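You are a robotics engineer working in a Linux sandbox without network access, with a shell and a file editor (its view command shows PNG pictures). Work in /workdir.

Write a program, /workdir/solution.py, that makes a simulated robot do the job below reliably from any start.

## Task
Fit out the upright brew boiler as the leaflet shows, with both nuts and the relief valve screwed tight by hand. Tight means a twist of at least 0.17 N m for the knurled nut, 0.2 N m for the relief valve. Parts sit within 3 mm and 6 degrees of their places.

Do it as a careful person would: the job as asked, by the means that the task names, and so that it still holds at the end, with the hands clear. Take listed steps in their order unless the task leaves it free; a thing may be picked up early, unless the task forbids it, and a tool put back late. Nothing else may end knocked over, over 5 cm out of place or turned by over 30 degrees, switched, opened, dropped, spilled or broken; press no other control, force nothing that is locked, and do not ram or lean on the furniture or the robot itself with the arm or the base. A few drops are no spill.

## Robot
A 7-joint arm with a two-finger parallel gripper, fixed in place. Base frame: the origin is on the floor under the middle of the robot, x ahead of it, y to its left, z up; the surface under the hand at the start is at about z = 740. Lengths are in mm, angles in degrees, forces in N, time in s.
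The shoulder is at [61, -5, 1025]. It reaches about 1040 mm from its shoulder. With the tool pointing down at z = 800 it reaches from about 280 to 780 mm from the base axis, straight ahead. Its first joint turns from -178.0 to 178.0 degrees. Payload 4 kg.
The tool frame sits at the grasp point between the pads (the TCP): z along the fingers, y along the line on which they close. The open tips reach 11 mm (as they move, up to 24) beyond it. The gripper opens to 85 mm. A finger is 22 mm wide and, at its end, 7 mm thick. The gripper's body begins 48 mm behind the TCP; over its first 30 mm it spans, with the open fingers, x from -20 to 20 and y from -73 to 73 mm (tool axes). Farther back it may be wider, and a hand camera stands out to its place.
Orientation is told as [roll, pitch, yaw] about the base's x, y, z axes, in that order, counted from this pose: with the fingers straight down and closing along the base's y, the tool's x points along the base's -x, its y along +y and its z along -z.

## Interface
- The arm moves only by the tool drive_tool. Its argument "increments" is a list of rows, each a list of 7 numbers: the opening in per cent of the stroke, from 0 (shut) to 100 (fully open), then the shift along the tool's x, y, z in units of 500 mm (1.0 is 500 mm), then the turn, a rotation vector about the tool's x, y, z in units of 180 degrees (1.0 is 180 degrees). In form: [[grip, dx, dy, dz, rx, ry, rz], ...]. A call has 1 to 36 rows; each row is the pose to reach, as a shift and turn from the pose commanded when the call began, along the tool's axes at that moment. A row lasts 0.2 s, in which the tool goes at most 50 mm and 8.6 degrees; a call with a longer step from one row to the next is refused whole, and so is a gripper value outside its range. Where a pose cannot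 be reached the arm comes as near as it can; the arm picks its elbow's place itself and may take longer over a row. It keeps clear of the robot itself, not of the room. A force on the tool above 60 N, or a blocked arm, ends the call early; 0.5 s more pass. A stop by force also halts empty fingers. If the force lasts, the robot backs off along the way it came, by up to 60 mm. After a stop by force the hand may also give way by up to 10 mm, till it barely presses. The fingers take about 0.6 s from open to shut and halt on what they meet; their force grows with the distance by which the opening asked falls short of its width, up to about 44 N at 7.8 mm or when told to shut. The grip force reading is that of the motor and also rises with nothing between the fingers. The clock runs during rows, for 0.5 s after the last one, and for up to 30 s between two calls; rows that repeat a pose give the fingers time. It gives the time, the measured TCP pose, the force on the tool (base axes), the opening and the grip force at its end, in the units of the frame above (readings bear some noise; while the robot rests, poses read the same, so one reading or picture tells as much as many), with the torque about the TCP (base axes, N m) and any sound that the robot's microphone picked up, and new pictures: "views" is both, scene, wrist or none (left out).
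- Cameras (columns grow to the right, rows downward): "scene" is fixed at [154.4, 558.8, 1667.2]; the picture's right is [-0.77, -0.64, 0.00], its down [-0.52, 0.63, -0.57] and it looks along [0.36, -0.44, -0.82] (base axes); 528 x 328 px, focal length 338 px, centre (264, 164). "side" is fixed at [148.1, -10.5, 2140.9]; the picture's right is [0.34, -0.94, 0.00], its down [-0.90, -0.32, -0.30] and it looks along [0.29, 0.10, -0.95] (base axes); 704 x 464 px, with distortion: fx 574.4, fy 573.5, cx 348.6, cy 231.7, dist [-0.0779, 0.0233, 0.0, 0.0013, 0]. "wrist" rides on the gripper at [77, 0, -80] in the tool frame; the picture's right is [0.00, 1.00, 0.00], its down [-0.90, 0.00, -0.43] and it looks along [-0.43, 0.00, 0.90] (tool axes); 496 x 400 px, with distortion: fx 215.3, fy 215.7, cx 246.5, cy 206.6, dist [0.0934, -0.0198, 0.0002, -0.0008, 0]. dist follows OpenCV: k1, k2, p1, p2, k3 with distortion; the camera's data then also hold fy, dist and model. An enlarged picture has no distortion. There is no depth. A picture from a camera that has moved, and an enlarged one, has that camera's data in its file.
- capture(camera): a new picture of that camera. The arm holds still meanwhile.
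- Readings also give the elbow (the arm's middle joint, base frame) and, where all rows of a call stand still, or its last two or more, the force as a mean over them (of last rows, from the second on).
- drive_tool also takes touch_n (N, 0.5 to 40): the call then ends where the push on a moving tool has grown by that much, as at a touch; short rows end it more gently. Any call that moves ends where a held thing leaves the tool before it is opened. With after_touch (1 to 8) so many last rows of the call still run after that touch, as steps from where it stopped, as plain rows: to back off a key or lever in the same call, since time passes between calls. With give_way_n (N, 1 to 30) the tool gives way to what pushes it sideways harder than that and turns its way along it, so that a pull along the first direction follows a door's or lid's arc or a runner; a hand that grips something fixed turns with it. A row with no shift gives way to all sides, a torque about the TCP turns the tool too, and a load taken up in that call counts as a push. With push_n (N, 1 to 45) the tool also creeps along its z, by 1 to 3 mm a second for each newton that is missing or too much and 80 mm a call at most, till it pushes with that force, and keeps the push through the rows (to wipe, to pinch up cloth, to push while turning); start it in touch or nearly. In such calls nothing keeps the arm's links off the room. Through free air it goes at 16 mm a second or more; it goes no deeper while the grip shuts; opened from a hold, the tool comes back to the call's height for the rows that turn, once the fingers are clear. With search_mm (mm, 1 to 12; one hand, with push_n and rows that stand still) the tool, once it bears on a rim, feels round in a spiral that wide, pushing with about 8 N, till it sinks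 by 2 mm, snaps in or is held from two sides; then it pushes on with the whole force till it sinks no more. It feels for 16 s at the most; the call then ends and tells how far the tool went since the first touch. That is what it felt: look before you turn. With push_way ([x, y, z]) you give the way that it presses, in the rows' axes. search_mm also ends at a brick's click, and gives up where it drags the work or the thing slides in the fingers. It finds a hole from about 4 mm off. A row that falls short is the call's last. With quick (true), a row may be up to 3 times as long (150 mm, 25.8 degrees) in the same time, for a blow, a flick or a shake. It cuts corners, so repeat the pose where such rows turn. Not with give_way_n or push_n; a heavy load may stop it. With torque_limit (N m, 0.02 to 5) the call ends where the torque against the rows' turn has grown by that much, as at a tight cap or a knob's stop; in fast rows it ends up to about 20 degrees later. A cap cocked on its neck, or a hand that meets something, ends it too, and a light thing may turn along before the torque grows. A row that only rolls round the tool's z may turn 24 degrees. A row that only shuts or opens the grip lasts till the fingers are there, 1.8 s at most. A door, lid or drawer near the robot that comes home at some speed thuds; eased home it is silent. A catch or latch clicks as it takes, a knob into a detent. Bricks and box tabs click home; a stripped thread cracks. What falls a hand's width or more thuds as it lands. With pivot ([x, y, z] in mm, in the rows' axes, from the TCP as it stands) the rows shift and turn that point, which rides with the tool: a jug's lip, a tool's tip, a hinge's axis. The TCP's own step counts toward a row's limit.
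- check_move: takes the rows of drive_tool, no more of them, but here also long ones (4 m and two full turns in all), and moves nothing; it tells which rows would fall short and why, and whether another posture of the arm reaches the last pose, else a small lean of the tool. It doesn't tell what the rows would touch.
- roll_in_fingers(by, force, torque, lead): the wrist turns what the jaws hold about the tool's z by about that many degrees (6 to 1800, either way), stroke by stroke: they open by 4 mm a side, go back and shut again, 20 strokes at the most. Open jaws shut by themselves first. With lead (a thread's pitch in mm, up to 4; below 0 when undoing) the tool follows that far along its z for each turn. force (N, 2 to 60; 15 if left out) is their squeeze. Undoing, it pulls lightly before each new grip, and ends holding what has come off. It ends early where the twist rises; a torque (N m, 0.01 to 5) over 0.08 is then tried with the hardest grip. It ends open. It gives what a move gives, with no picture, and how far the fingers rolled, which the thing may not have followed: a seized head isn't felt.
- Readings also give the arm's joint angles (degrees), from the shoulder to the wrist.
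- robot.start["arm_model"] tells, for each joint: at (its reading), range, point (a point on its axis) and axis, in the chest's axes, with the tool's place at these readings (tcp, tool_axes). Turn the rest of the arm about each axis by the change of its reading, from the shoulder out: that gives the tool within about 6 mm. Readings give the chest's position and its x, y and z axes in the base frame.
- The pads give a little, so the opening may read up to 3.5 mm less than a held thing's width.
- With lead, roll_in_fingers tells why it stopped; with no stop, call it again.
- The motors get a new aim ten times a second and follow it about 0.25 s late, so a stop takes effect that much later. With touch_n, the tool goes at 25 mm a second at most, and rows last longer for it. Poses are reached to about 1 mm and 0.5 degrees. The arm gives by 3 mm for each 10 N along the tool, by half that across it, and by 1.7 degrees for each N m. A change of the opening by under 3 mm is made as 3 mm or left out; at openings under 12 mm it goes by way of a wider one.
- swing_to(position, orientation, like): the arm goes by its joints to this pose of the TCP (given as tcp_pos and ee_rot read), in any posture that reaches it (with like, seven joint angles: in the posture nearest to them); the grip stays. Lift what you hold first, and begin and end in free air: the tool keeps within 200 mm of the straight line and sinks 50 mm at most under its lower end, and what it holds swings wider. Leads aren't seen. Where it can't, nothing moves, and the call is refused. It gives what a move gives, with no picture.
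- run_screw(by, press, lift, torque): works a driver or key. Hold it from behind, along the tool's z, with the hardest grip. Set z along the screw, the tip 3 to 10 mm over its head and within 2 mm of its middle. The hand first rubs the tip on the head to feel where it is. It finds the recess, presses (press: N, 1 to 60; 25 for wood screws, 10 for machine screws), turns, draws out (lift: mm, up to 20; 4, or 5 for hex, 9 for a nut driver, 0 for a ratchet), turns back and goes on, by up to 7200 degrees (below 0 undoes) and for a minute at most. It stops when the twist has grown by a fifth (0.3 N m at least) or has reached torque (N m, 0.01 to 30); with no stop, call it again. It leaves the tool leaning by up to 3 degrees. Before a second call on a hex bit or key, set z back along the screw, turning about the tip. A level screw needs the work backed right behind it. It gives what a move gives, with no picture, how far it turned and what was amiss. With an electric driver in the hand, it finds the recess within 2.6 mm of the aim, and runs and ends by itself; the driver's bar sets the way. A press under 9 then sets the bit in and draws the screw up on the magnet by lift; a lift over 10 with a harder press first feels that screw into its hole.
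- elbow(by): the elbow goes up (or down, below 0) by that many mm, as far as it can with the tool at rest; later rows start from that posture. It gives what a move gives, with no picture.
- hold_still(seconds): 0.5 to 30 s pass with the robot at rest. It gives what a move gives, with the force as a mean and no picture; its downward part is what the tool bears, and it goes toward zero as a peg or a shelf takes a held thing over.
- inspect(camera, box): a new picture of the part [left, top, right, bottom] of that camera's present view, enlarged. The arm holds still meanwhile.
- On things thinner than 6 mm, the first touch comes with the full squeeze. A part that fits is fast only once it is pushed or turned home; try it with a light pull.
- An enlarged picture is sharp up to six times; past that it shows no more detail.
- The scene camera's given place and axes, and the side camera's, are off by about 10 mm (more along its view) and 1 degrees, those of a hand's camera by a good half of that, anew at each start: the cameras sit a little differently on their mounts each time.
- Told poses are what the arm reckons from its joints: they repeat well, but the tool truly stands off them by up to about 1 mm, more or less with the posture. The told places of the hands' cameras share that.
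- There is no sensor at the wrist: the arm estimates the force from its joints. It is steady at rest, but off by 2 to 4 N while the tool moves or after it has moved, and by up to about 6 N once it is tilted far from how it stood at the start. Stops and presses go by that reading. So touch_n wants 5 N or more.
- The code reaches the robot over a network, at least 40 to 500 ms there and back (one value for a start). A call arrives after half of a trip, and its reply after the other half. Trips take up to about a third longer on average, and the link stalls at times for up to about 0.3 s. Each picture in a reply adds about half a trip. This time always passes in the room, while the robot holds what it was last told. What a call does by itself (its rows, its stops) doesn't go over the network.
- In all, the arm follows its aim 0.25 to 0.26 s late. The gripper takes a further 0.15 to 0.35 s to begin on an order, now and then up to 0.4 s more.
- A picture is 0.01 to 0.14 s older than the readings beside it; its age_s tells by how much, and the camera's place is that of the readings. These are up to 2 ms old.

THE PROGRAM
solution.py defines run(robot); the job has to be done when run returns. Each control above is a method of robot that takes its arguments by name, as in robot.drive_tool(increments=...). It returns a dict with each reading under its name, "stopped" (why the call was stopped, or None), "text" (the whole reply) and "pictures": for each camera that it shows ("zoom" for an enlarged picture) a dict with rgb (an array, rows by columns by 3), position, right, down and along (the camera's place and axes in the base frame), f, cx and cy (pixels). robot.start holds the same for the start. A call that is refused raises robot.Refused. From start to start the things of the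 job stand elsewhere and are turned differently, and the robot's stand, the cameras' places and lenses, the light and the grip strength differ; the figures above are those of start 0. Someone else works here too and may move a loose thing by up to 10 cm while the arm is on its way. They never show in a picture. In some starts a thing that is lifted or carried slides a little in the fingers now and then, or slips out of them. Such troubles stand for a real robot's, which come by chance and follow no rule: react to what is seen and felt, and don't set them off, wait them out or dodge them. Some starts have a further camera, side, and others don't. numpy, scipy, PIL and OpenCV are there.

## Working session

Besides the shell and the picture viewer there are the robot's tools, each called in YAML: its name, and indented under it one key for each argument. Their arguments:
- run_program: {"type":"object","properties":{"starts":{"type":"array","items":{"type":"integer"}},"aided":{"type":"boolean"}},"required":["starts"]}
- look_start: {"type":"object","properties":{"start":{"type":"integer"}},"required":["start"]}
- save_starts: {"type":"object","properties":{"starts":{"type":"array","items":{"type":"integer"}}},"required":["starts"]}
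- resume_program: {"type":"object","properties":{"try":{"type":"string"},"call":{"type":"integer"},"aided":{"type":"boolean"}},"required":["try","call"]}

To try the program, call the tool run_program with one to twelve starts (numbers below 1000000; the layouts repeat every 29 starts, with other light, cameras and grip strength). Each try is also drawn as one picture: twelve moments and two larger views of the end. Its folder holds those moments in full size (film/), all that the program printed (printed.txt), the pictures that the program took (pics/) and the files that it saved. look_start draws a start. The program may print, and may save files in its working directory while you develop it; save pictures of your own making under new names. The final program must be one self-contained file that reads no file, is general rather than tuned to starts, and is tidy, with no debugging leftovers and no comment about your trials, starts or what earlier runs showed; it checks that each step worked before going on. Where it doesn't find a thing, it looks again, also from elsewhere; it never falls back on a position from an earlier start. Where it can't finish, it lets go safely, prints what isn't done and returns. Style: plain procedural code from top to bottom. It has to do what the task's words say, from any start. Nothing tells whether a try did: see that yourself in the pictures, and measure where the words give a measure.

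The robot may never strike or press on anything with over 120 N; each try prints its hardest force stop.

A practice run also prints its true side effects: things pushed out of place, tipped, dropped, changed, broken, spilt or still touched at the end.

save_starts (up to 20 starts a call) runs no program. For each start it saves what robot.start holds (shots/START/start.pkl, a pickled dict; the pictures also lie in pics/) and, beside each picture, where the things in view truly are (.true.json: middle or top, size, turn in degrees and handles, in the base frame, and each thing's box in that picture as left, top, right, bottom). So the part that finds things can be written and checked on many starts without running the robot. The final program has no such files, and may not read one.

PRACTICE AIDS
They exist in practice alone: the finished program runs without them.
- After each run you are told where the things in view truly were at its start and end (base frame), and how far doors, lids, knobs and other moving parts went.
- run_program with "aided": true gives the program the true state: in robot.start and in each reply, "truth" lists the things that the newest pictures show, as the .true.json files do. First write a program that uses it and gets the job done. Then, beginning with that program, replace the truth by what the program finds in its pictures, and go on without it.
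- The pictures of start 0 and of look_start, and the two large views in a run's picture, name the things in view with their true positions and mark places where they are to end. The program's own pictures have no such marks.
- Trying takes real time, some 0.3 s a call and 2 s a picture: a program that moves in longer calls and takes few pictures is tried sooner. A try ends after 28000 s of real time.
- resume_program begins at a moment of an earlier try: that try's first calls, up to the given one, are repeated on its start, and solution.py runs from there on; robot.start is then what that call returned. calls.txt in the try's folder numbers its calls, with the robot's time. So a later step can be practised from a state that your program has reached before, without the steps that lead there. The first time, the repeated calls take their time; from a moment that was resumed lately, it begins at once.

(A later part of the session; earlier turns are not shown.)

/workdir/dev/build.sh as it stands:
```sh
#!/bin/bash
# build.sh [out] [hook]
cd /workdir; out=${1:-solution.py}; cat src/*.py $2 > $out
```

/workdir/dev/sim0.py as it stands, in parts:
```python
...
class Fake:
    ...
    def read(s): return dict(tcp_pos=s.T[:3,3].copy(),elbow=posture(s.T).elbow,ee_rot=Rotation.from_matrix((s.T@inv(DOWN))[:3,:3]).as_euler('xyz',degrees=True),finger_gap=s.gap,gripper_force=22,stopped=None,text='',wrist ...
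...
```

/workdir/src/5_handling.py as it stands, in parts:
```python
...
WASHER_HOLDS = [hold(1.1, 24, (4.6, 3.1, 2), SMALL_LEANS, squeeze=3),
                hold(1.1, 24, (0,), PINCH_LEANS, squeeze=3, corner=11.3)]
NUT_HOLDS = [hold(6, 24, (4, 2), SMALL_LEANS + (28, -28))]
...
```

```bash
cd /workdir; cat dev/e10.py; for r in 033 034 035 036; do for d in runs/${r}_*; do echo == $d; cut -c1-220 $d/printed.txt | head -40; done; done
```

```text
GUARD = 1300
def _run(robot):
    vars(state).update(robot=robot, reading=robot.start, calibrated=False, cast=None, opening=STROKE, held=None,
                       load=None, width=0, parking=None, things={}, fitted={}, tried=[], misses=0, caught=set())
    unwind(); note_camera()
    name = 'copper washer'; survey(name); take(name)
    board = [w for n, (m, w) in state.things.items() if m is BOARD_KINDS[1][0]][0]
    cands = [place(board, (x, y, 8)) for x in (-40, -10, 20, 45) for y in (-55, -35)]
    others = [t for n, t in state.things.items() if not n.startswith('board')]
    spot = max(cands, key=lambda p: distance(others, [p + (0, 0, 10)], 0, 200))
    g = frame(spot + (0, 0, 30), (0, 0, heading(spot) + 270)) @ DOWN
    travel(g); state.held = None; grip(40); draw_back(50)
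    state.things[name] = WASHER, frame((*spot[:2], TABLE + 8))
    def raw(p, o, **k):
        steps = [inv(tool()) @ q for q in p]
        state.opening = o; state.reading = state.robot.drive_tool(increments=[[100 * o / STROKE, *(s[:3, 3] / 500).tolist(), *(turn_of(s) / 180).tolist()] for s in steps], **k)
    rng = np.random.default_rng(int(abs(state.camera[0, 3]) * 1e4))
    cases = [(th, c, close, press) for th in (12, 22, 35) for c in (10.6, 11.6) for close in (21, 21.4) for press in (0.5, 4)]
    rng.shuffle(cases)
    for th, corner, close, press in cases:
        try:
            side = rng.choice((-1, 1)); yaw = rng.choice((100, 260))
            p = place(state.things[name][1], (0, 0, 1)); pics = two_pictures(p, 12, spin(heading(p) + yaw) @ DOWN)
            pose, sure = locate(WASHER, [p], pics, surroundings(name), state.things[name][1])
            if sure < 0.3: raise Trouble('lost')
            state.things[name] = WASHER, pose
            c = pose[:3, 3]; grip(31)
            goal = frame(c + (0, 0, 1.1), (0, 0, heading(c) + yaw)) @ DOWN @ lean(th * side)
            sg = np.sign(goal[2, 0]); goal = goal @ frame((sg * corner, 0, -tip_reach(24)))
            if min(clearance(goal @ up(-3), 31, surroundings(name)), 1) < 1: print('skip'); continue
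            keep = state.things.pop(name); travel(goal @ up(-26)); state.things[name] = keep
            settle(goal @ up(-18))
            if drive(between(tool(), goal, 2) + between(goal, up(-7) @ goal, 2), touch_n=8): glide(up(-press) @ tool()); how = 'T'
            else: how = '-'
            eff = -sg * place(inv(tool()), (*c[:2], place(tool(), (-sg * 11, 0, tip_reach(24)))[2]))[0]
            z1, f0 = tool()[2, 3] - goal[2, 3], state.reading['force'][2]
            if close > 21.2: raw([tool()], 24.6)
            raw([tool()], close)
            g1, z2 = state.reading['finger_gap'], tool()[2, 3] - goal[2, 3]
            ok = 0
            if g1 > 22.5 and z2 - z1 < 1.5:
                b = tool(); raw([up(3 * k) @ b for k in range(1, 5)], close); b = tool()
                raw([frame((0, y, 0)) @ b for y in (0, 30, 0, -30, 0, 30, 0, -30, 0, 20, 0, -20, 0, 0, 0, 0, 0, 0, 0, 0)], close)
                tr = [x['centre'] for x in state.robot.capture(camera='wrist')['truth'] if 'washer' in x['name']]
                ok = 2 if tr and tr[0][2] > 754 else 1
                raw(between(tool(), up(2) @ goal, 6), close)
            print('R', th, corner, close, press, how, 'eff %.1f z %.1f dz %.1f f %.1f gap %.1f %.1f' % (eff, z1, z2 - z1, f0, g1, state.reading['finger_gap']), 'ok', ok)
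            raw([tool()], 33); rise(30)
        except Trouble as e:
            print(th, e); recover(); survey(name)
== runs/033_start4
148 T stopped in row 1: the held thing left the tool; the commanded pose is now the measured one
216 T stopped in row 1: the held thing left the tool; the commanded pose is now the measured one
288 T stopped in row 1: the held thing left the tool; the commanded pose is now the measured one
372 T the part left the fingers
480 T stopped in row 1: the held thing left the tool; the commanded pose is now the measured one
540 T the fingers did not close on the copper washer
607 T stopped in row 1: the held thing left the tool; the commanded pose is now the measured one
645 ['ok', 'placed', 'FAIL', 'FAIL', 'FAIL', 'ok', 'FAIL', 'ok', 'FAIL', 'FAIL', 'FAIL']
== runs/033_start47
147 T the fingers did not close on the copper washer
253 T the fingers did not close on the copper washer
427 T stopped in row 9: the held thing left the tool; the commanded pose is now the measured one
551 ['ok', 'placed', 'FAIL', 'ok', 'FAIL', 'ok', 'ok', 'ok', 'ok', 'FAIL', 'shove']
== runs/033_start6
146 T stopped in row 1: the held thing left the tool; the commanded pose is now the measured one
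262 T the part left the fingers
362 T the fingers did not close on the copper washer
435 T the fingers did not close on the copper washer
517 T the part left the fingers
624 ['ok', 'placed', 'FAIL', 'ok', 'ok', 'FAIL', 'ok', 'FAIL', 'FAIL', 'ok', 'FAIL', 'shove']
== runs/033_start63
170 T stopped in row 1: the held thing left the tool; the commanded pose is now the measured one
247 T stopped in row 1: the held thing left the tool; the commanded pose is now the measured one
323 T stopped in row 1: the held thing left the tool; the commanded pose is now the measured one
446 T the part left the fingers
531 T the fingers did not close on the copper washer
648 T the part left the fingers
685 ['ok', 'placed', 'FAIL', 'FAIL', 'FAIL', 'ok', 'FAIL', 'FAIL', 'ok', 'FAIL']
== runs/034_start3
117 R 7 11.4 22.3 1 T eff 11.1 z -2.0 dz 0.5 f 3.9 gap 23.7 23.7 ok 2
140 R 7 11.4 22.3 3.5 T eff 10.6 z -1.8 dz 0.4 f 9.1 gap 23.7 22.4 ok 1
162 R 15 11.4 22.3 1 T eff 11.6 z -1.7 dz 0.5 f 4.7 gap 23.7 23.7 ok 2
187 R 27 10.2 21 1 T eff 10.7 z -1.3 dz 0.4 f 5.6 gap 23.7 23.7 ok 2
218 R 15 9 22.3 1 T eff 9.4 z -1.2 dz 0.5 f 3.8 gap 23.7 23.7 ok 2
247 R 7 11.4 21 3.5 T eff 10.5 z -1.8 dz 0.6 f 10.1 gap 23.7 23.7 ok 2
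270 R 7 9 22.3 1 T eff 8.6 z -1.4 dz 0.4 f 4.5 gap 23.7 23.7 ok 2
296 R 15 11.4 21 3.5 T eff 11.3 z -1.6 dz 0.5 f 8.3 gap 23.7 23.7 ok 2
320 R 7 9 21 1 T eff 9.3 z -1.6 dz 0.5 f 5.1 gap 23.7 23.7 ok 2
349 R 15 10.2 21 3.5 T eff 10.1 z -1.4 dz 0.6 f 10.5 gap 23.7 23.7 ok 2
381 R 27 9 22.3 3.5 T eff 9.7 z -0.4 dz 0.1 f 7.4 gap 23.1 23.1 ok 2
410 R 7 10.2 22.3 3.5 T eff 10.1 z -1.6 dz -0.3 f 10.0 gap 32.0 23.7 ok 1
432 R 27 9 22.3 1 T eff 9.9 z -0.6 dz 0.5 f 3.6 gap 23.7 23.7 ok 2
454 R 27 9 21 3.5 T eff 9.6 z -0.3 dz 0.3 f 10.0 gap 23.1 23.1 ok 2
478 R 15 9 21 1 T eff 8.1 z -1.2 dz 0.6 f 3.6 gap 23.1 23.1 ok 2
508 R 15 10.2 21 1 T eff 10.1 z -1.5 dz 0.5 f 4.2 gap 23.7 23.7 ok 2
536 R 7 9 21 3.5 T eff 8.8 z -1.6 dz 0.6 f 9.4 gap 23.7 23.7 ok 2
558 R 7 11.4 21 1 T eff 11.7 z -1.6 dz 0.3 f 4.8 gap 23.7 23.7 ok 2
584 R 27 10.2 22.3 3.5 T eff 10.7 z -1.4 dz 0.4 f 7.6 gap 23.7 23.7 ok 2
614 R 27 11.4 21 1 T eff 11.6 z -1.7 dz 0.3 f 3.6 gap 23.7 23.7 ok 2
639 R 15 11.4 22.3 3.5 T eff 11.3 z -2.0 dz -0.2 f 9.8 gap 32.8 23.1 ok 1
668 R 15 10.2 22.3 1 T eff 10.4 z -1.3 dz 0.5 f 4.1 gap 23.7 23.7 ok 2
691 R 27 11.4 22.3 1 T eff 11.6 z -1.6 dz 0.5 f 4.0 gap 23.1 23.7 ok 2
714 R 15 9 22.3 3.5 T eff 10.0 z -1.2 dz -0.1 f 9.9 gap 32.0 23.7 ok 1
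736 R 7 9 22.3 3.5 T eff 9.4 z -1.5 dz 0.5 f 10.6 gap 23.7 23.7 ok 2
765 R 15 9 21 3.5 T eff 8.4 z -1.0 dz 0.3 f 10.6 gap 23.1 23.1 ok 2
795 R 15 10.2 22.3 3.5 T eff 10.1 z -1.3 dz 0.4 f 11.0 gap 24.4 23.7 ok 1
822 R 27 10.2 21 3.5 T eff 9.8 z -1.2 dz 0.5 f 10.7 gap 23.7 23.7 ok 2
853 R 27 10.2 22.3 1 T eff 10.1 z -1.3 dz 0.5 f 4.6 gap 23.7 23.7 ok 2
875 R 27 11.4 21 3.5 T eff 11.8 z -1.9 dz 0.8 f 6.1 gap 23.7 23.7 ok 2
901 R 27 9 21 1 T eff 9.1 z -0.7 dz 0.5 f 2.9 gap 23.1 22.8 ok 2
930 R 27 11.4 22.3 3.5 T eff 11.8 z -2.0 dz 0.8 f 8.1 gap 23.1 23.7 ok 2
963 R 7 10.2 22.3 1 T eff 9.6 z -1.7 dz 0.4 f 3.5 gap 23.7 23.7 ok 2
986 R 7 10.2 21 1 T eff 9.7 z -1.6 dz 0.5 f 3.5 gap 23.7 23.7 ok 2
1015 R 15 11.4 21 1 T eff 11.4 z -1.6 dz 0.4 f 3.9 gap 23.7 23.7 ok 2
1046 R 7 10.2 21 3.5 T eff 10.2 z -1.6 dz 0.6 f 7.2 gap 23.7 23.7 ok 2
== runs/034_start4
111 R 27 9 21 1 T eff 10.1 z -0.8 dz 0.7 f 0.4 gap 20.3 20.3 ok 0
141 R 27 9 22.3 1 T eff 8.8 z -0.9 dz 0.6 f 1.7 gap 22.9 22.0 ok 1
168 R 27 10.2 21 3.5 T eff 10.9 z -1.3 dz 0.7 f 8.4 gap 17.1 17.1 ok 0
190 R 7 11.4 21 1 T eff 10.3 z -1.6 dz 0.7 f 2.6 gap 23.5 23.5 ok 2
214 R 15 9 21 1 T eff 9.0 z -0.9 dz 0.5 f 3.4 gap 23.5 23.5 ok 2
245 R 7 11.4 21 3.5 T eff 11.2 z -1.5 dz 0.6 f 7.0 gap 23.5 23.5 ok 2
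277 R 15 11.4 22.3 3.5 T eff 11.4 z -1.6 dz 0.4 f 6.4 gap 23.5 22.0 ok 1
310 R 7 9 22.3 3.5 T eff 8.8 z -1.0 dz 0.4 f 7.6 gap 23.5 23.5 ok 1
337 R 27 11.4 22.3 3.5 T eff 11.5 z -1.3 dz 0.3 f 8.9 gap 23.5 23.5 ok 2
367 R 15 10.2 21 1 T eff 10.1 z -1.2 dz 0.5 f 2.9 gap 23.5 23.5 ok 2
391 R 7 11.4 22.3 1 T eff 11.5 z -1.4 dz -0.2 f 2.7 gap 32.5 23.5 ok 1
414 R 15 10.2 22.3 3.5 T eff 10.5 z -1.2 dz 0.5 f 7.6 gap 23.5 23.5 ok 2
445 R 27 10.2 22.3 1 T eff 10.0 z -0.8 dz 0.5 f 2.6 gap 23.5 22.0 ok 1
476 R 7 10.2 22.3 1 T eff 10.4 z -1.2 dz 0.5 f 4.0 gap 23.5 23.5 ok 2
505 R 27 10.2 22.3 3.5 T eff 10.8 z -1.2 dz 0.5 f 7.3 gap 23.5 23.5 ok 2
535 R 27 11.4 21 1 T eff 10.8 z -1.6 dz 0.5 f 2.6 gap 23.5 23.5 ok 2
557 R 15 9 21 3.5 T eff 9.3 z -0.6 dz 0.4 f 8.1 gap 23.5 23.5 ok 2
573 R 27 9 22.3 3.5 T eff 6.9 z 13.9 dz 0.2 f 0.9 gap 22.0 22.0 ok 0
605 R 7 9 22.3 1 T eff 8.6 z -1.1 dz 0.4 f 3.4 gap 23.5 23.5 ok 2
628 R 7 10.2 22.3 3.5 T eff 10.2 z -1.0 dz 0.4 f 9.1 gap 24.4 22.9 ok 1
650 R 27 9 21 3.5 T eff 9.5 z -0.7 dz 0.4 f 6.8 gap 23.5 23.5 ok 2
673 R 7 9 21 3.5 T eff 8.8 z -1.2 dz 0.6 f 7.6 gap 23.5 23.5 ok 2
696 R 7 10.2 21 1 T eff 10.5 z -1.1 dz 0.5 f 4.1 gap 23.5 23.5 ok 2
720 R 15 11.4 22.3 1 T eff 11.4 z -1.4 dz 0.6 f 3.5 gap 23.5 23.5 ok 2
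751 R 27 10.2 21 1 T eff 10.9 z -0.9 dz 0.8 f 4.4 gap 23.5 23.5 ok 2
773 R 15 11.4 21 3.5 T eff 11.6 z -1.3 dz 0.4 f 8.4 gap 23.5 23.5 ok 2
798 R 15 10.2 22.3 1 T eff 10.2 z -1.0 dz 0.5 f 3.0 gap 23.5 23.5 ok 2
821 R 7 11.4 22.3 3.5 T eff 10.9 z -1.5 dz 0.5 f 7.8 gap 23.5 23.5 ok 2
850 R 15 9 22.3 3.5 T eff 8.6 z -1.0 dz 0.5 f 8.0 gap 23.5 23.5 ok 2
882 R 15 9 22.3 1 T eff 9.7 z -1.0 dz 0.8 f 3.2 gap 23.5 22.9 ok 1
906 R 15 11.4 21 1 T eff 11.2 z -1.7 dz 0.7 f 1.5 gap 23.5 23.5 ok 2
928 R 7 10.2 21 3.5 T eff 10.3 z -1.1 dz 0.5 f 7.5 gap 23.5 23.5 ok 2
955 R 27 11.4 22.3 1 T eff 6.8 z 11.0 dz -0.5 f 3.0 gap 22.3 22.3 ok 0
978 R 15 10.2 21 3.5 T eff 9.9 z -1.2 dz 0.4 f 7.2 gap 23.5 23.5 ok 2
1001 R 27 11.4 21 3.5 T eff 11.3 z -1.7 dz 0.4 f 6.5 gap 23.5 23.5 ok 2
1024 R 7 9 21 1 T eff 8.7 z -1.2 dz 0.5 f 2.3 gap 23.5 23.5 ok 2
== runs/034_start6
110 R 7 9 22.3 3.5 T eff 8.7 z -1.5 dz 0.9 f 7.2 gap 23.6 23.6 ok 2
141 R 27 9 22.3 3.5 T eff 9.0 z -0.3 dz 0.4 f 7.0 gap 23.2 23.2 ok 2
171 R 7 11.4 22.3 3.5 T eff 11.3 z -1.7 dz 0.5 f 8.1 gap 23.6 23.6 ok 2
202 R 27 10.2 21 3.5 T eff 10.4 z -1.2 dz 0.6 f 9.0 gap 23.6 23.6 ok 2
226 R 7 9 22.3 1 T eff 8.9 z -1.3 dz 0.5 f 2.8 gap 23.6 23.6 ok 2
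250 R 15 11.4 22.3 3.5 T eff 12.0 z -1.5 dz 0.4 f 8.1 gap 23.6 23.6 ok 2
284 R 15 9 22.3 1 T eff 8.8 z -1.0 dz 0.6 f 3.8 gap 23.2 23.2 ok 2
311 R 27 10.2 22.3 1 T eff 11.3 z -1.0 dz 0.5 f 2.9 gap 23.6 23.6 ok 2
342 R 15 11.4 21 1 T eff 11.8 z -1.5 dz 0.5 f 3.2 gap 23.6 23.6 ok 2
371 R 15 10.2 22.3 1 T eff 10.9 z -1.2 dz 0.5 f 3.9 gap 23.6 23.6 ok 2
394 R 7 10.2 22.3 3.5 T eff 10.5 z -1.4 dz 0.1 f 8.3 gap 31.6 23.6 ok 1
424 R 7 10.2 21 1 T eff 10.5 z -1.3 dz 0.5 f 3.3 gap 23.6 23.6 ok 2
448 R 7 9 21 1 T eff 8.8 z -1.3 dz 0.7 f 2.5 gap 23.6 23.6 ok 2
471 R 7 10.2 21 3.5 T eff 10.5 z -1.3 dz 0.5 f 8.8 gap 23.6 23.6 ok 2
494 R 15 11.4 21 3.5 T eff 12.1 z -1.6 dz 0.7 f 8.8 gap 23.6 23.6 ok 2
517 R 7 9 21 3.5 T eff 9.0 z -1.0 dz 0.3 f 8.1 gap 23.6 23.6 ok 2
550 R 27 11.4 22.3 1 T eff 12.1 z -1.5 dz 0.3 f 4.0 gap 23.6 23.6 ok 2
574 R 15 9 21 3.5 T eff 8.9 z -1.2 dz 0.6 f 8.9 gap 23.6 23.6 ok 2
597 R 7 10.2 22.3 1 T eff 10.3 z -1.2 dz 0.5 f 2.7 gap 23.6 23.6 ok 2
627 R 7 11.4 22.3 1 T eff 11.3 z -1.6 dz 0.5 f 1.8 gap 23.6 23.6 ok 2
655 R 15 10.2 21 3.5 T eff 9.9 z -1.5 dz 0.6 f 8.0 gap 23.6 23.6 ok 2
681 R 15 10.2 21 1 T eff 10.0 z -1.3 dz 0.4 f 2.8 gap 23.6 23.6 ok 2
705 R 7 11.4 21 3.5 T eff 11.6 z -1.6 dz 0.5 f 7.6 gap 23.6 23.6 ok 2
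738 R 27 9 21 1 T eff 9.3 z -0.1 dz 0.1 f 3.9 gap 23.2 23.2 ok 2
763 R 15 9 22.3 3.5 T eff 9.3 z -1.0 dz 0.4 f 7.5 gap 23.6 23.6 ok 2
788 R 27 10.2 21 1 T eff 10.6 z -1.2 dz 0.6 f 2.1 gap 23.6 23.6 ok 2
812 R 27 11.4 21 1 T eff 12.1 z -1.7 dz 0.5 f 3.8 gap 23.6 23.6 ok 2
836 R 27 9 22.3 1 T eff 9.4 z -0.5 dz 0.5 f 4.0 gap 23.6 23.6 ok 2
867 R 7 11.4 21 1 T eff 11.2 z -1.4 dz 0.5 f 3.3 gap 23.6 23.6 ok 2
894 R 27 11.4 22.3 3.5 T eff 11.3 z -1.5 dz 0.6 f 6.2 gap 23.6 22.4 ok 1
925 R 27 11.4 21 3.5 T eff 11.4 z -1.6 dz 0.5 f 8.2 gap 23.6 23.6 ok 2
962 R 27 10.2 22.3 3.5 T eff 10.5 z -1.1 dz -0.1 f 8.4 gap 32.0 22.4 ok 1
981 R 27 9 21 3.5 T eff 10.0 z -0.6 dz 2.7 f 6.1 gap 20.4 20.4 ok 0
997 R 15 9 21 1 T eff 9.1 z -0.9 dz 2.2 f 3.0 gap 20.8 20.8 ok 0
1013 R 15 10.2 22.3 3.5 T eff 10.0 z -1.2 dz 2.2 f 8.5 gap 20.4 20.4 ok 0
1039 R 15 11.4 22.3 1 T eff 10.8 z -1.3 dz 0.5 f 3.4 gap 22.0 22.0 ok 0
== runs/034_start63
125 R 15 10.2 21 3.5 T eff 9.6 z -2.2 dz 1.7 f 6.7 gap 20.8 20.8 ok 0
164 R 15 9 21 3.5 T eff 9.5 z -2.2 dz 0.4 f 8.8 gap 23.6 23.6 ok 2
191 R 27 10.2 21 3.5 T eff 10.6 z -2.4 dz 0.5 f 8.6 gap 23.6 23.6 ok 2
219 R 27 10.2 22.3 1 T eff 10.4 z -1.7 dz 0.3 f 2.2 gap 23.6 23.6 ok 2
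256 R 15 10.2 21 1 T eff 10.4 z -2.4 dz 0.2 f 3.2 gap 23.6 23.6 ok 2
284 R 7 9 21 1 T eff 9.0 z -2.4 dz 0.6 f 3.4 gap 23.6 23.6 ok 2
309 R 7 10.2 22.3 1 - eff 9.9 z -2.7 dz 0.7 f 9.2 gap 23.6 23.6 ok 1
337 R 27 10.2 21 1 T eff 10.3 z -2.1 dz 0.3 f 3.2 gap 23.6 23.6 ok 2
370 R 7 11.4 22.3 3.5 - eff 11.4 z -3.0 dz 0.5 f 7.0 gap 23.6 23.6 ok 2
409 R 27 9 22.3 3.5 T eff 9.2 z -1.1 dz -0.1 f 6.8 gap 23.2 22.8 ok 2
436 R 7 11.4 22.3 1 T eff 11.9 z -2.5 dz -0.1 f 3.5 gap 23.6 23.6 ok 2
465 R 7 10.2 21 3.5 T eff 9.7 z -2.5 dz 0.3 f 7.1 gap 23.6 23.6 ok 2
501 R 7 9 22.3 3.5 T eff 8.9 z -2.6 dz -0.1 f 7.8 gap 32.4 22.1 ok 1
532 R 7 9 22.3 1 T eff 9.2 z -2.3 dz 0.4 f 3.3 gap 23.6 23.6 ok 2
564 R 27 11.4 21 3.5 T eff 11.2 z -2.2 dz 0.1 f 5.9 gap 23.6 23.6 ok 2
602 R 7 10.2 21 1 T eff 9.9 z -2.7 dz 0.4 f 1.5 gap 23.6 23.6 ok 2
634 R 27 9 22.3 1 - eff 9.7 z -1.7 dz 0.4 f 8.6 gap 23.6 23.6 ok 2
670 R 15 9 22.3 1 T eff 9.0 z -2.3 dz 0.4 f 2.1 gap 23.6 23.6 ok 2
704 R 15 11.4 22.3 3.5 T eff 11.3 z -2.9 dz 0.5 f 8.6 gap 23.6 23.2 ok 1
736 R 27 9 21 3.5 T eff 9.2 z -1.3 dz 0.6 f 6.7 gap 23.2 23.2 ok 2
766 R 15 11.4 21 1 T eff 11.2 z -2.6 dz 0.4 f 3.3 gap 23.6 23.6 ok 2
792 R 15 11.4 22.3 1 - eff 11.2 z -3.0 dz 0.5 f 7.9 gap 23.6 23.6 ok 2
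820 R 27 11.4 22.3 1 T eff 10.8 z -2.9 dz 0.5 f 3.4 gap 23.6 23.6 ok 2
856 R 15 9 21 1 T eff 9.2 z -2.0 dz 0.5 f 3.6 gap 23.2 23.2 ok 2
884 R 7 9 21 3.5 T eff 9.7 z -2.5 dz 0.2 f 8.8 gap 23.6 21.1 ok 1
916 R 15 10.2 22.3 1 - eff 10.5 z -2.6 dz 0.1 f 7.9 gap 31.2 22.1 ok 1
951 R 7 11.4 21 1 T eff 11.5 z -2.5 dz 0.4 f 2.3 gap 23.6 23.6 ok 2
975 R 27 9 21 1 T eff 9.6 z -1.4 dz 2.1 f 1.7 gap 21.1 21.1 ok 0
1004 R 15 11.4 21 3.5 T eff 10.9 z -3.1 dz 0.6 f 8.9 gap 23.6 23.6 ok 2
1036 R 15 10.2 22.3 3.5 T eff 10.6 z -2.7 dz -0.1 f 7.9 gap 32.4 22.1 ok 1
1071 R 7 11.4 21 3.5 - eff 10.5 z -2.8 dz 0.5 f 6.7 gap 23.6 23.6 ok 2
1105 R 7 10.2 22.3 3.5 T eff 10.5 z -2.7 dz 0.5 f 9.2 gap 23.6 23.6 ok 2
1138 R 27 10.2 22.3 3.5 T eff 10.5 z -2.3 dz 0.5 f 8.3 gap 23.6 23.6 ok 2
1166 R 27 11.4 21 1 T eff 11.5 z -2.6 dz 0.4 f 3.8 gap 23.6 23.6 ok 2
1205 R 15 9 22.3 3.5 T eff 9.2 z -2.2 dz 0.5 f 7.9 gap 23.6 23.6 ok 2
1243 R 27 11.4 22.3 3.5 - eff 11.7 z -2.6 dz 0.3 f 8.2 gap 23.6 23.6 ok 2
== runs/035_start3
99 R 4 12.6 21 1.5 - eff 12.9 z -2.2 dz 1.8 f 8.3 gap 21.2 21.2 ok 0
121 R 15 9 21 0 T eff 9.2 z -1.4 dz 0.4 f 3.0 gap 23.7 23.7 ok 2
140 R 4 9 21 0 T eff 8.5 z -1.7 dz 2.2 f 2.5 gap 21.2 21.2 ok 0
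158 R 4 11.4 21 1.5 T eff 11.1 z -2.0 dz 2.5 f 5.1 gap 20.8 20.8 ok 0
184 R 8 12.6 21 0 T eff 12.6 z -2.2 dz 0.7 f 2.8 gap 23.1 23.1 ok 2
212 R 15 12.6 21 1.5 T eff 11.9 z -2.3 dz 0.6 f 5.2 gap 23.7 23.7 ok 2
233 R 8 9 21 0 - eff 9.7 z -2.0 dz 0.7 f 9.8 gap 23.7 23.7 ok 2
256 R 15 10.2 21 0 T eff 10.5 z -1.9 dz 0.5 f 2.1 gap 23.7 23.7 ok 2
282 R 15 11.4 21 0 T eff 11.5 z -2.1 dz 0.5 f 2.2 gap 23.7 23.7 ok 2
304 R 8 9 21 1.5 T eff 9.7 z -1.5 dz 0.5 f 5.4 gap 23.7 23.7 ok 2
318 R 4 11.4 21 0 T eff 10.6 z -1.9 dz 2.1 f 2.4 gap 21.2 21.2 ok 0
344 R 8 10.2 21 1.5 T eff 10.8 z -2.0 dz 0.7 f 5.1 gap 23.7 23.7 ok 2
361 R 4 10.2 21 0 - eff 10.5 z -2.1 dz 1.8 f 9.8 gap 21.6 21.6 ok 0
378 R 4 9 21 1.5 T eff 8.6 z -1.9 dz 2.0 f 4.9 gap 21.6 21.6 ok 0
401 R 8 11.4 21 1.5 T eff 11.6 z -2.1 dz 0.7 f 4.8 gap 23.7 23.7 ok 2
424 R 8 10.2 21 0 T eff 10.0 z -1.8 dz 0.3 f 2.3 gap 23.7 23.7 ok 2
448 R 15 10.2 21 1.5 T eff 10.6 z -1.7 dz 0.4 f 4.8 gap 23.7 23.7 ok 2
473 R 8 12.6 21 1.5 - eff 13.0 z -2.3 dz 0.7 f 9.2 gap 23.7 23.7 ok 2
496 R 15 9 21 1.5 T eff 8.8 z -1.6 dz 0.7 f 5.3 gap 23.1 23.1 ok 2
523 R 8 11.4 21 0 T eff 11.3 z -1.9 dz 0.5 f 2.7 gap 23.7 23.7 ok 2
547 R 15 12.6 21 0 - eff 12.4 z -2.5 dz 0.5 f 7.8 gap 23.7 23.7 ok 2
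569 R 15 11.4 21 1.5 T eff 10.9 z -2.1 dz 0.9 f 4.3 gap 23.7 23.7 ok 2
583 R 4 10.2 21 1.5 - eff 9.8 z -1.9 dz 2.2 f 8.3 gap 21.2 21.2 ok 0
603 R 4 12.6 21 0 T eff 12.5 z -2.0 dz 2.3 f 1.4 gap 21.2 21.2 ok 0
== runs/035_start4
106 R 15 12.6 21 1.5 T eff 12.4 z -1.9 dz 2.3 f 4.1 gap 21.5 21.5 ok 0
123 R 8 10.2 21 0 T eff 10.0 z -1.2 dz 2.5 f 1.2 gap 20.3 20.3 ok 0
141 R 15 12.6 21 0 - eff 12.2 z -1.9 dz 2.5 f 7.6 gap 20.9 20.9 ok 0
158 R 8 10.2 21 1.5 T eff 10.2 z -1.2 dz 2.6 f 3.4 gap 21.2 21.2 ok 0
178 R 15 10.2 21 0 T eff 10.5 z -1.0 dz 2.3 f 0.0 gap 21.5 21.5 ok 0
201 R 8 9 21 1.5 T eff 8.7 z -1.0 dz 2.4 f 1.9 gap 21.2 21.2 ok 0
219 R 4 10.2 21 0 T eff 9.8 z -1.0 dz 2.0 f 1.3 gap 21.2 21.2 ok 0
241 R 15 11.4 21 1.5 - eff 11.9 z -1.4 dz 0.3 f 6.8 gap 23.5 22.0 ok 1
259 R 15 9 21 0 T eff 9.2 z -0.9 dz 1.9 f 2.0 gap 21.5 21.5 ok 0
286 R 15 10.2 21 1.5 - eff 10.3 z -1.1 dz 1.0 f 8.1 gap 23.2 20.9 ok 1
302 R 8 9 21 0 T eff 9.2 z -0.6 dz 2.0 f 1.6 gap 21.2 21.2 ok 0
321 R 15 9 21 1.5 T eff 9.3 z -1.0 dz 1.7 f 4.7 gap 21.5 21.5 ok 0
341 R 8 11.4 21 1.5 T eff 11.6 z -0.9 dz 1.9 f 2.9 gap 21.5 21.5 ok 0
363 R 15 11.4 21 0 - eff 11.7 z -1.6 dz 0.7 f 7.9 gap 23.5 21.2 ok 1
391 R 8 11.4 21 0 T eff 11.8 z -1.1 dz 0.4 f 1.3 gap 23.5 23.5 ok 2
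411 R 4 12.6 21 1.5 T eff 12.7 z -1.5 dz 2.9 f 3.2 gap 20.9 20.9 ok 0
432 R 4 12.6 21 0 T eff 12.1 z -1.2 dz 2.0 f -0.3 gap 21.2 21.2 ok 0
452 R 4 9 21 0 T eff 7.9 z -1.0 dz 2.2 f 2.4 gap 20.9 20.9 ok 0
469 R 4 11.4 21 1.5 T eff 12.0 z -1.3 dz 2.7 f 5.1 gap 21.2 21.2 ok 0
498 R 8 12.6 21 1.5 T eff 12.6 z -1.6 dz 0.6 f 3.7 gap 22.9 20.9 ok 1
522 R 4 11.4 21 0 T eff 11.4 z -1.4 dz 2.2 f 1.7 gap 20.9 20.9 ok 0
539 R 4 10.2 21 1.5 T eff 10.0 z -1.3 dz 2.2 f 3.8 gap 21.5 21.5 ok 0
556 R 4 9 21 1.5 - eff 8.2 z -1.3 dz 1.9 f 7.4 gap 22.0 22.0 ok 0
579 R 8 12.6 21 0 - eff 12.4 z -1.5 dz 0.8 f 8.2 gap 22.9 21.2 ok 1
== runs/035_start6
107 R 8 12.6 21 0 T eff 12.6 z -1.5 dz 0.5 f 2.5 gap 23.2 21.2 ok 1
124 R 15 11.4 21 0 T eff 10.7 z -1.8 dz 2.9 f 0.8 gap 20.8 20.8 ok 0
151 R 15 9 21 0 T eff 9.2 z -1.0 dz 0.5 f 0.3 gap 23.6 23.6 ok 2
182 R 8 9 21 0 T eff 8.8 z -1.2 dz 0.8 f 1.0 gap 23.6 23.6 ok 2
214 R 15 12.6 21 0 T eff 12.9 z -1.9 dz 0.5 f 0.4 gap 23.6 23.6 ok 2
236 R 4 12.6 21 1.5 T eff 12.2 z -1.7 dz 2.3 f 4.8 gap 20.0 20.0 ok 0
262 R 15 12.6 21 1.5 T eff 12.8 z -1.9 dz 0.5 f 4.5 gap 23.6 23.6 ok 2
286 R 8 10.2 21 0 T eff 9.5 z -1.3 dz 0.5 f 0.5 gap 23.6 23.6 ok 2
302 R 4 12.6 21 0 T eff 13.6 z -1.4 dz 1.8 f 0.6 gap 21.2 21.2 ok 0
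326 R 15 9 21 1.5 T eff 9.2 z -1.0 dz 0.5 f 4.0 gap 23.6 23.6 ok 2
358 R 15 10.2 21 1.5 T eff 10.6 z -1.4 dz 0.5 f 4.0 gap 23.6 23.6 ok 2
375 R 4 11.4 21 1.5 T eff 11.2 z -1.5 dz 2.2 f 5.1 gap 20.8 20.8 ok 0
406 R 8 12.6 21 1.5 T eff 12.8 z -1.7 dz 0.3 f 3.6 gap 23.6 23.6 ok 2
422 R 4 11.4 21 0 T eff 11.6 z -1.3 dz 2.2 f 1.5 gap 21.2 21.2 ok 0
453 R 15 10.2 21 0 T eff 10.1 z -1.3 dz 0.8 f 0.3 gap 23.6 23.6 ok 2
483 R 8 11.4 21 1.5 T eff 11.6 z -1.6 dz 0.5 f 3.2 gap 23.6 23.6 ok 2
506 R 8 11.4 21 0 T eff 10.9 z -1.5 dz 0.5 f 0.5 gap 23.6 23.6 ok 2
522 R 4 10.2 21 0 T eff 9.6 z -1.5 dz 2.2 f 1.2 gap 21.6 21.6 ok 0
546 R 4 9 21 0 T eff 8.2 z -1.4 dz 2.0 f 0.8 gap 21.2 21.2 ok 0
562 R 4 9 21 1.5 T eff 8.7 z -1.5 dz 3.0 f 4.6 gap 15.2 15.2 ok 0
587 R 8 9 21 1.5 T eff 9.6 z -1.2 dz 0.5 f 2.7 gap 23.6 23.6 ok 2
603 R 4 10.2 21 1.5 T eff 9.9 z -1.4 dz 2.0 f 4.3 gap 21.2 21.2 ok 0
626 R 15 11.4 21 1.5 - eff 10.8 z -1.7 dz 0.6 f 8.2 gap 23.6 23.6 ok 2
651 R 8 10.2 21 1.5 T eff 10.2 z -1.3 dz 0.4 f 3.4 gap 23.6 23.6 ok 2
== runs/035_start63
129 R 8 10.2 21 1.5 - eff 10.4 z -3.0 dz 0.9 f 7.8 gap 23.6 21.1 ok 1
154 R 15 9 21 0 - eff 9.3 z -2.6 dz 2.5 f 8.2 gap 21.1 21.1 ok 0
174 R 4 12.6 21 0 - eff 12.3 z -3.2 dz 2.0 f 7.6 gap 20.8 20.8 ok 0
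192 R 4 10.2 21 1.5 - eff 10.8 z -3.1 dz 2.2 f 8.3 gap 22.1 22.1 ok 0
212 R 4 10.2 21 0 - eff 10.1 z -3.2 dz 2.9 f 7.6 gap 20.8 20.8 ok 0
238 R 4 9 21 1.5 - eff 8.6 z -3.0 dz 2.0 f 6.8 gap 21.6 21.6 ok 0
270 R 8 11.4 21 0 T eff 10.1 z -3.0 dz 0.2 f 1.8 gap 23.6 23.6 ok 2
294 R 4 9 21 0 - eff 8.7 z -3.0 dz 1.9 f 7.1 gap 21.1 21.1 ok 0
331 R 8 12.6 21 0 T eff 12.8 z -3.2 dz 0.7 f 0.3 gap 23.2 21.1 ok 1
358 R 8 10.2 21 0 T eff 10.7 z -2.9 dz 2.7 f 1.0 gap 21.6 21.6 ok 0
387 R 8 12.6 21 1.5 - eff 12.4 z -3.2 dz 0.5 f 8.8 gap 23.6 21.1 ok 1
418 R 8 11.4 21 1.5 - eff 11.3 z -3.1 dz 0.7 f 7.2 gap 23.6 20.4 ok 1
444 R 15 12.6 21 1.5 - eff 12.6 z -3.3 dz 0.5 f 6.7 gap 23.6 21.1 ok 1
475 R 15 11.4 21 1.5 T eff 11.3 z -3.3 dz 0.6 f 5.8 gap 23.6 20.8 ok 1
502 R 15 10.2 21 1.5 T eff 10.4 z -2.4 dz 0.1 f 3.1 gap 23.6 23.6 ok 2
533 R 15 10.2 21 0 T eff 10.4 z -2.8 dz 0.3 f -0.2 gap 23.6 23.6 ok 2
561 R 15 9 21 1.5 T eff 9.5 z -2.3 dz 0.4 f 4.0 gap 23.2 23.2 ok 2
580 R 4 12.6 21 1.5 T eff 12.3 z -3.1 dz 2.2 f 5.0 gap 21.6 21.6 ok 0
603 R 4 11.4 21 0 T eff 10.9 z -3.0 dz 2.3 f 1.3 gap 21.1 21.1 ok 0
626 R 4 11.4 21 1.5 - eff 11.4 z -3.1 dz 2.2 f 6.2 gap 21.6 21.6 ok 0
655 R 15 12.6 21 0 - eff 12.1 z -3.3 dz 0.4 f 6.3 gap 23.6 23.6 ok 2
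688 R 8 9 21 0 - eff 8.9 z -3.0 dz 0.9 f 5.8 gap 23.2 20.8 ok 1
717 R 15 11.4 21 0 - eff 11.2 z -3.3 dz 0.6 f 7.0 gap 23.6 23.6 ok 2
747 R 8 9 21 1.5 - eff 9.3 z -3.0 dz 0.6 f 6.2 gap 23.6 23.6 ok 2
== runs/036_start12
123 R 22 10.6 21 4 T eff 10.9 z -1.9 dz 0.6 f 7.8 gap 23.6 21.6 ok 1
131 skip
165 R 35 11.6 21 0.5 T eff 11.2 z -2.2 dz 0.7 f 4.0 gap 23.6 23.6 ok 2
193 R 12 11.6 21.4 0.5 T eff 12.1 z -2.1 dz 2.2 f 0.1 gap 21.6 21.6 ok 0
210 R 12 10.6 21 0.5 T eff 10.4 z -1.8 dz 2.2 f 2.4 gap 20.8 20.8 ok 0
235 R 12 11.6 21 4 T eff 12.5 z -1.9 dz 0.2 f 10.0 gap 23.2 21.6 ok 1
259 R 35 11.6 21 4 T eff 11.3 z -2.6 dz 0.9 f 9.6 gap 23.6 21.2 ok 1
270 skip
297 R 22 11.6 21.4 0.5 T eff 11.4 z -2.2 dz 0.7 f 3.5 gap 23.6 23.6 ok 2
322 R 22 10.6 21 0.5 T eff 10.5 z -1.8 dz 0.7 f 2.6 gap 23.6 23.6 ok 2
350 R 35 10.6 21.4 4 T eff 10.4 z -1.9 dz 2.1 f 9.9 gap 22.8 22.8 ok 0
376 R 12 10.6 21 4 T eff 10.4 z -2.0 dz 0.7 f 8.2 gap 23.6 20.4 ok 1
400 R 12 11.6 21 0.5 T eff 12.1 z -2.1 dz 0.6 f 3.3 gap 23.6 23.6 ok 2
425 R 12 10.6 21.4 4 T eff 10.8 z -2.1 dz 0.5 f 8.3 gap 23.6 23.6 ok 2
455 R 22 10.6 21.4 0.5 T eff 11.3 z -2.1 dz 0.7 f 4.7 gap 23.6 23.6 ok 2
463 skip
488 R 22 11.6 21 4 T eff 11.5 z -2.4 dz 0.5 f 8.8 gap 23.6 23.6 ok 2
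502 skip
527 R 22 10.6 21.4 4 T eff 10.6 z -2.1 dz 0.7 f 9.3 gap 23.6 23.6 ok 2
561 R 12 10.6 21.4 0.5 T eff 10.3 z -1.8 dz 0.4 f 2.1 gap 23.6 23.6 ok 2
589 R 22 11.6 21 0.5 - eff 11.9 z -2.3 dz 0.4 f 7.3 gap 23.6 23.6 ok 2
620 R 12 11.6 21.4 4 T eff 11.8 z -2.3 dz 0.6 f 8.0 gap 23.6 23.6 ok 2
649 R 35 10.6 21 4 T eff 11.1 z -1.8 dz 0.4 f 8.5 gap 23.6 23.6 ok 2
676 R 22 11.6 21.4 4 T eff 11.4 z -2.2 dz 0.4 f 8.8 gap 23.6 23.6 ok 2
== runs/036_start4
105 R 12 10.6 21.4 4 T eff 10.3 z -1.3 dz 2.6 f 4.9 gap 20.9 20.9 ok 0
115 35 a pose was out of reach
174 35 a pose was out of reach
247 R 12 11.6 21 4 T eff 11.0 z -1.6 dz 0.5 f 5.2 gap 23.5 20.9 ok 1
271 R 22 11.6 21.4 4 - eff 11.3 z -1.5 dz 0.5 f 7.3 gap 23.5 23.5 ok 2
296 R 22 10.6 21.4 4 T eff 11.3 z -1.0 dz 0.6 f 5.7 gap 23.5 23.5 ok 2
318 R 12 10.6 21 4 T eff 9.7 z -1.4 dz 0.5 f 5.3 gap 23.5 23.5 ok 2
349 R 35 10.6 21 0.5 T eff 10.8 z -0.6 dz 0.5 f 1.0 gap 23.5 23.5 ok 2
379 R 22 11.6 21.4 0.5 - eff 11.7 z -1.5 dz 0.3 f 6.1 gap 23.5 23.5 ok 1
420 R 22 11.6 21 4 T eff 11.1 z -1.4 dz 0.6 f 5.7 gap 23.5 23.5 ok 2
444 R 12 10.6 21 0.5 - eff 10.1 z -1.2 dz 0.8 f 7.4 gap 23.5 23.5 ok 2
455 35 a pose was out of reach
531 R 22 10.6 21.4 0.5 T eff 11.0 z -1.3 dz 0.5 f 2.3 gap 23.5 23.5 ok 2
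554 R 12 11.6 21 0.5 T eff 11.2 z -1.4 dz 0.5 f 3.5 gap 23.5 23.5 ok 2
579 R 12 11.6 21.4 4 - eff 11.3 z -1.6 dz 0.6 f 6.9 gap 23.5 23.5 ok 2
593 35 a pose was out of reach
660 R 22 11.6 21 0.5 - eff 12.3 z -2.1 dz 0.8 f 6.5 gap 23.5 23.5 ok 2
685 R 12 10.6 21.4 0.5 T eff 10.5 z -1.4 dz 0.5 f 2.0 gap 23.5 23.5 ok 2
716 R 35 11.6 21 4 - eff 11.0 z -2.2 dz 0.5 f 7.5 gap 23.5 23.5 ok 2
748 R 35 10.6 21.4 4 T eff 10.8 z -0.7 dz 0.5 f 4.3 gap 23.5 23.5 ok 2
774 R 12 11.6 21.4 0.5 T eff 11.8 z -1.4 dz 0.6 f 2.3 gap 23.5 23.5 ok 2
787 35 a pose was out of reach
855 R 22 10.6 21 0.5 T eff 10.7 z -1.5 dz 0.6 f 3.7 gap 23.5 23.5 ok 2
876 R 22 10.6 21 4 - eff 10.8 z -1.1 dz 0.5 f 6.5 gap 23.5 23.5 ok 1
== runs/036_start63
Traceback (most recent call last):
  File "solution.py", line 1811, in run
    try: _run(_Robot(robot))
         ~~~~^^^^^^^^^^^^^^^
  File "solution.py", line 1828, in _run
    travel(g); state.held = None; grip(40); draw_back(50)
    ~~~~~~^^^
  File "solution.py", line 529, in travel
    drive(path + [goal])
    ~~~~~^^^^^^^^^^^^^^^
  File "solution.py", line 392, in drive
    raise Trouble("the part left the fingers")
<run_path>.Trouble: the part left the fingers

== runs/036_start9
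137 R 22 10.6 21.4 0.5 T eff 11.0 z -1.7 dz 0.5 f 2.2 gap 23.5 21.3 ok 1
171 R 35 10.6 21 0.5 - eff 10.8 z -1.9 dz 0.4 f 7.3 gap 23.5 20.4 ok 1
205 R 12 10.6 21 4 T eff 10.6 z -1.9 dz 0.7 f 6.6 gap 23.5 20.4 ok 1
237 R 35 11.6 21.4 0.5 - eff 11.5 z -2.4 dz 0.4 f 8.1 gap 23.5 23.5 ok 2
273 R 22 11.6 21.4 0.5 - eff 11.7 z -2.2 dz 0.5 f 7.9 gap 24.1 24.1 ok 2
306 R 22 10.6 21 4 T eff 10.8 z -2.0 dz 0.5 f 5.1 gap 23.5 19.9 ok 1
342 R 22 11.6 21.4 4 T eff 11.5 z -2.2 dz 0.5 f 6.2 gap 23.5 23.5 ok 2
366 R 12 10.6 21.4 0.5 T eff 10.2 z -1.7 dz 2.2 f 2.5 gap 21.6 21.6 ok 0
397 R 12 11.6 21 4 T eff 11.3 z -2.3 dz 0.6 f 5.6 gap 23.5 23.5 ok 2
435 R 12 11.6 21 0.5 T eff 11.7 z -1.8 dz 0.5 f 2.2 gap 23.5 23.5 ok 2
468 R 22 11.6 21 4 T eff 11.7 z -2.3 dz 0.5 f 6.8 gap 23.5 23.5 ok 2
505 R 22 10.6 21 0.5 T eff 11.4 z -1.9 dz 0.2 f 2.1 gap 23.5 23.5 ok 2
540 R 12 10.6 21 0.5 T eff 10.6 z -1.9 dz 0.5 f 1.7 gap 23.5 23.5 ok 2
583 R 12 10.6 21.4 4 T eff 10.8 z -1.8 dz 0.4 f 6.9 gap 23.5 23.5 ok 2
627 R 35 11.6 21.4 4 T eff 11.6 z -2.0 dz 0.1 f 7.7 gap 23.5 23.5 ok 2
660 R 12 11.6 21.4 4 T eff 11.1 z -2.2 dz 0.7 f 6.3 gap 23.5 23.5 ok 2
693 R 22 10.6 21.4 4 T eff 11.4 z -1.9 dz 0.5 f 6.3 gap 23.5 23.5 ok 2
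724 R 35 10.6 21 4 T eff 11.0 z -1.8 dz 0.5 f 7.1 gap 23.5 23.5 ok 2
760 R 35 11.6 21 0.5 T eff 12.1 z -2.3 dz 0.4 f 2.6 gap 23.5 23.5 ok 2
801 R 12 11.6 21.4 0.5 T eff 11.6 z -2.1 dz 0.4 f 2.8 gap 23.5 23.5 ok 2
827 R 35 11.6 21 4 - eff 11.5 z -2.4 dz 0.5 f 7.3 gap 23.5 23.5 ok 2
864 R 35 10.6 21.4 4 T eff 11.1 z -1.6 dz 0.5 f 7.7 gap 23.5 23.5 ok 2
901 R 35 10.6 21.4 0.5 T eff 10.6 z -1.7 dz 0.6 f 3.7 gap 23.5 23.5 ok 2
941 R 22 11.6 21 0.5 T eff 11.5 z -2.0 dz 0.4 f 3.6 gap 23.5 23.5 ok 2
```

```bash
cd /workdir; sed -i 's/squeeze=3, corner=11.3)/squeeze=3, corner=11)/' src/5_handling.py; dev/build.sh solution.py dev/hook_log.py; python -c "import ast;ast.parse(open('solution.py').read())"
```

```text
(no output)
```

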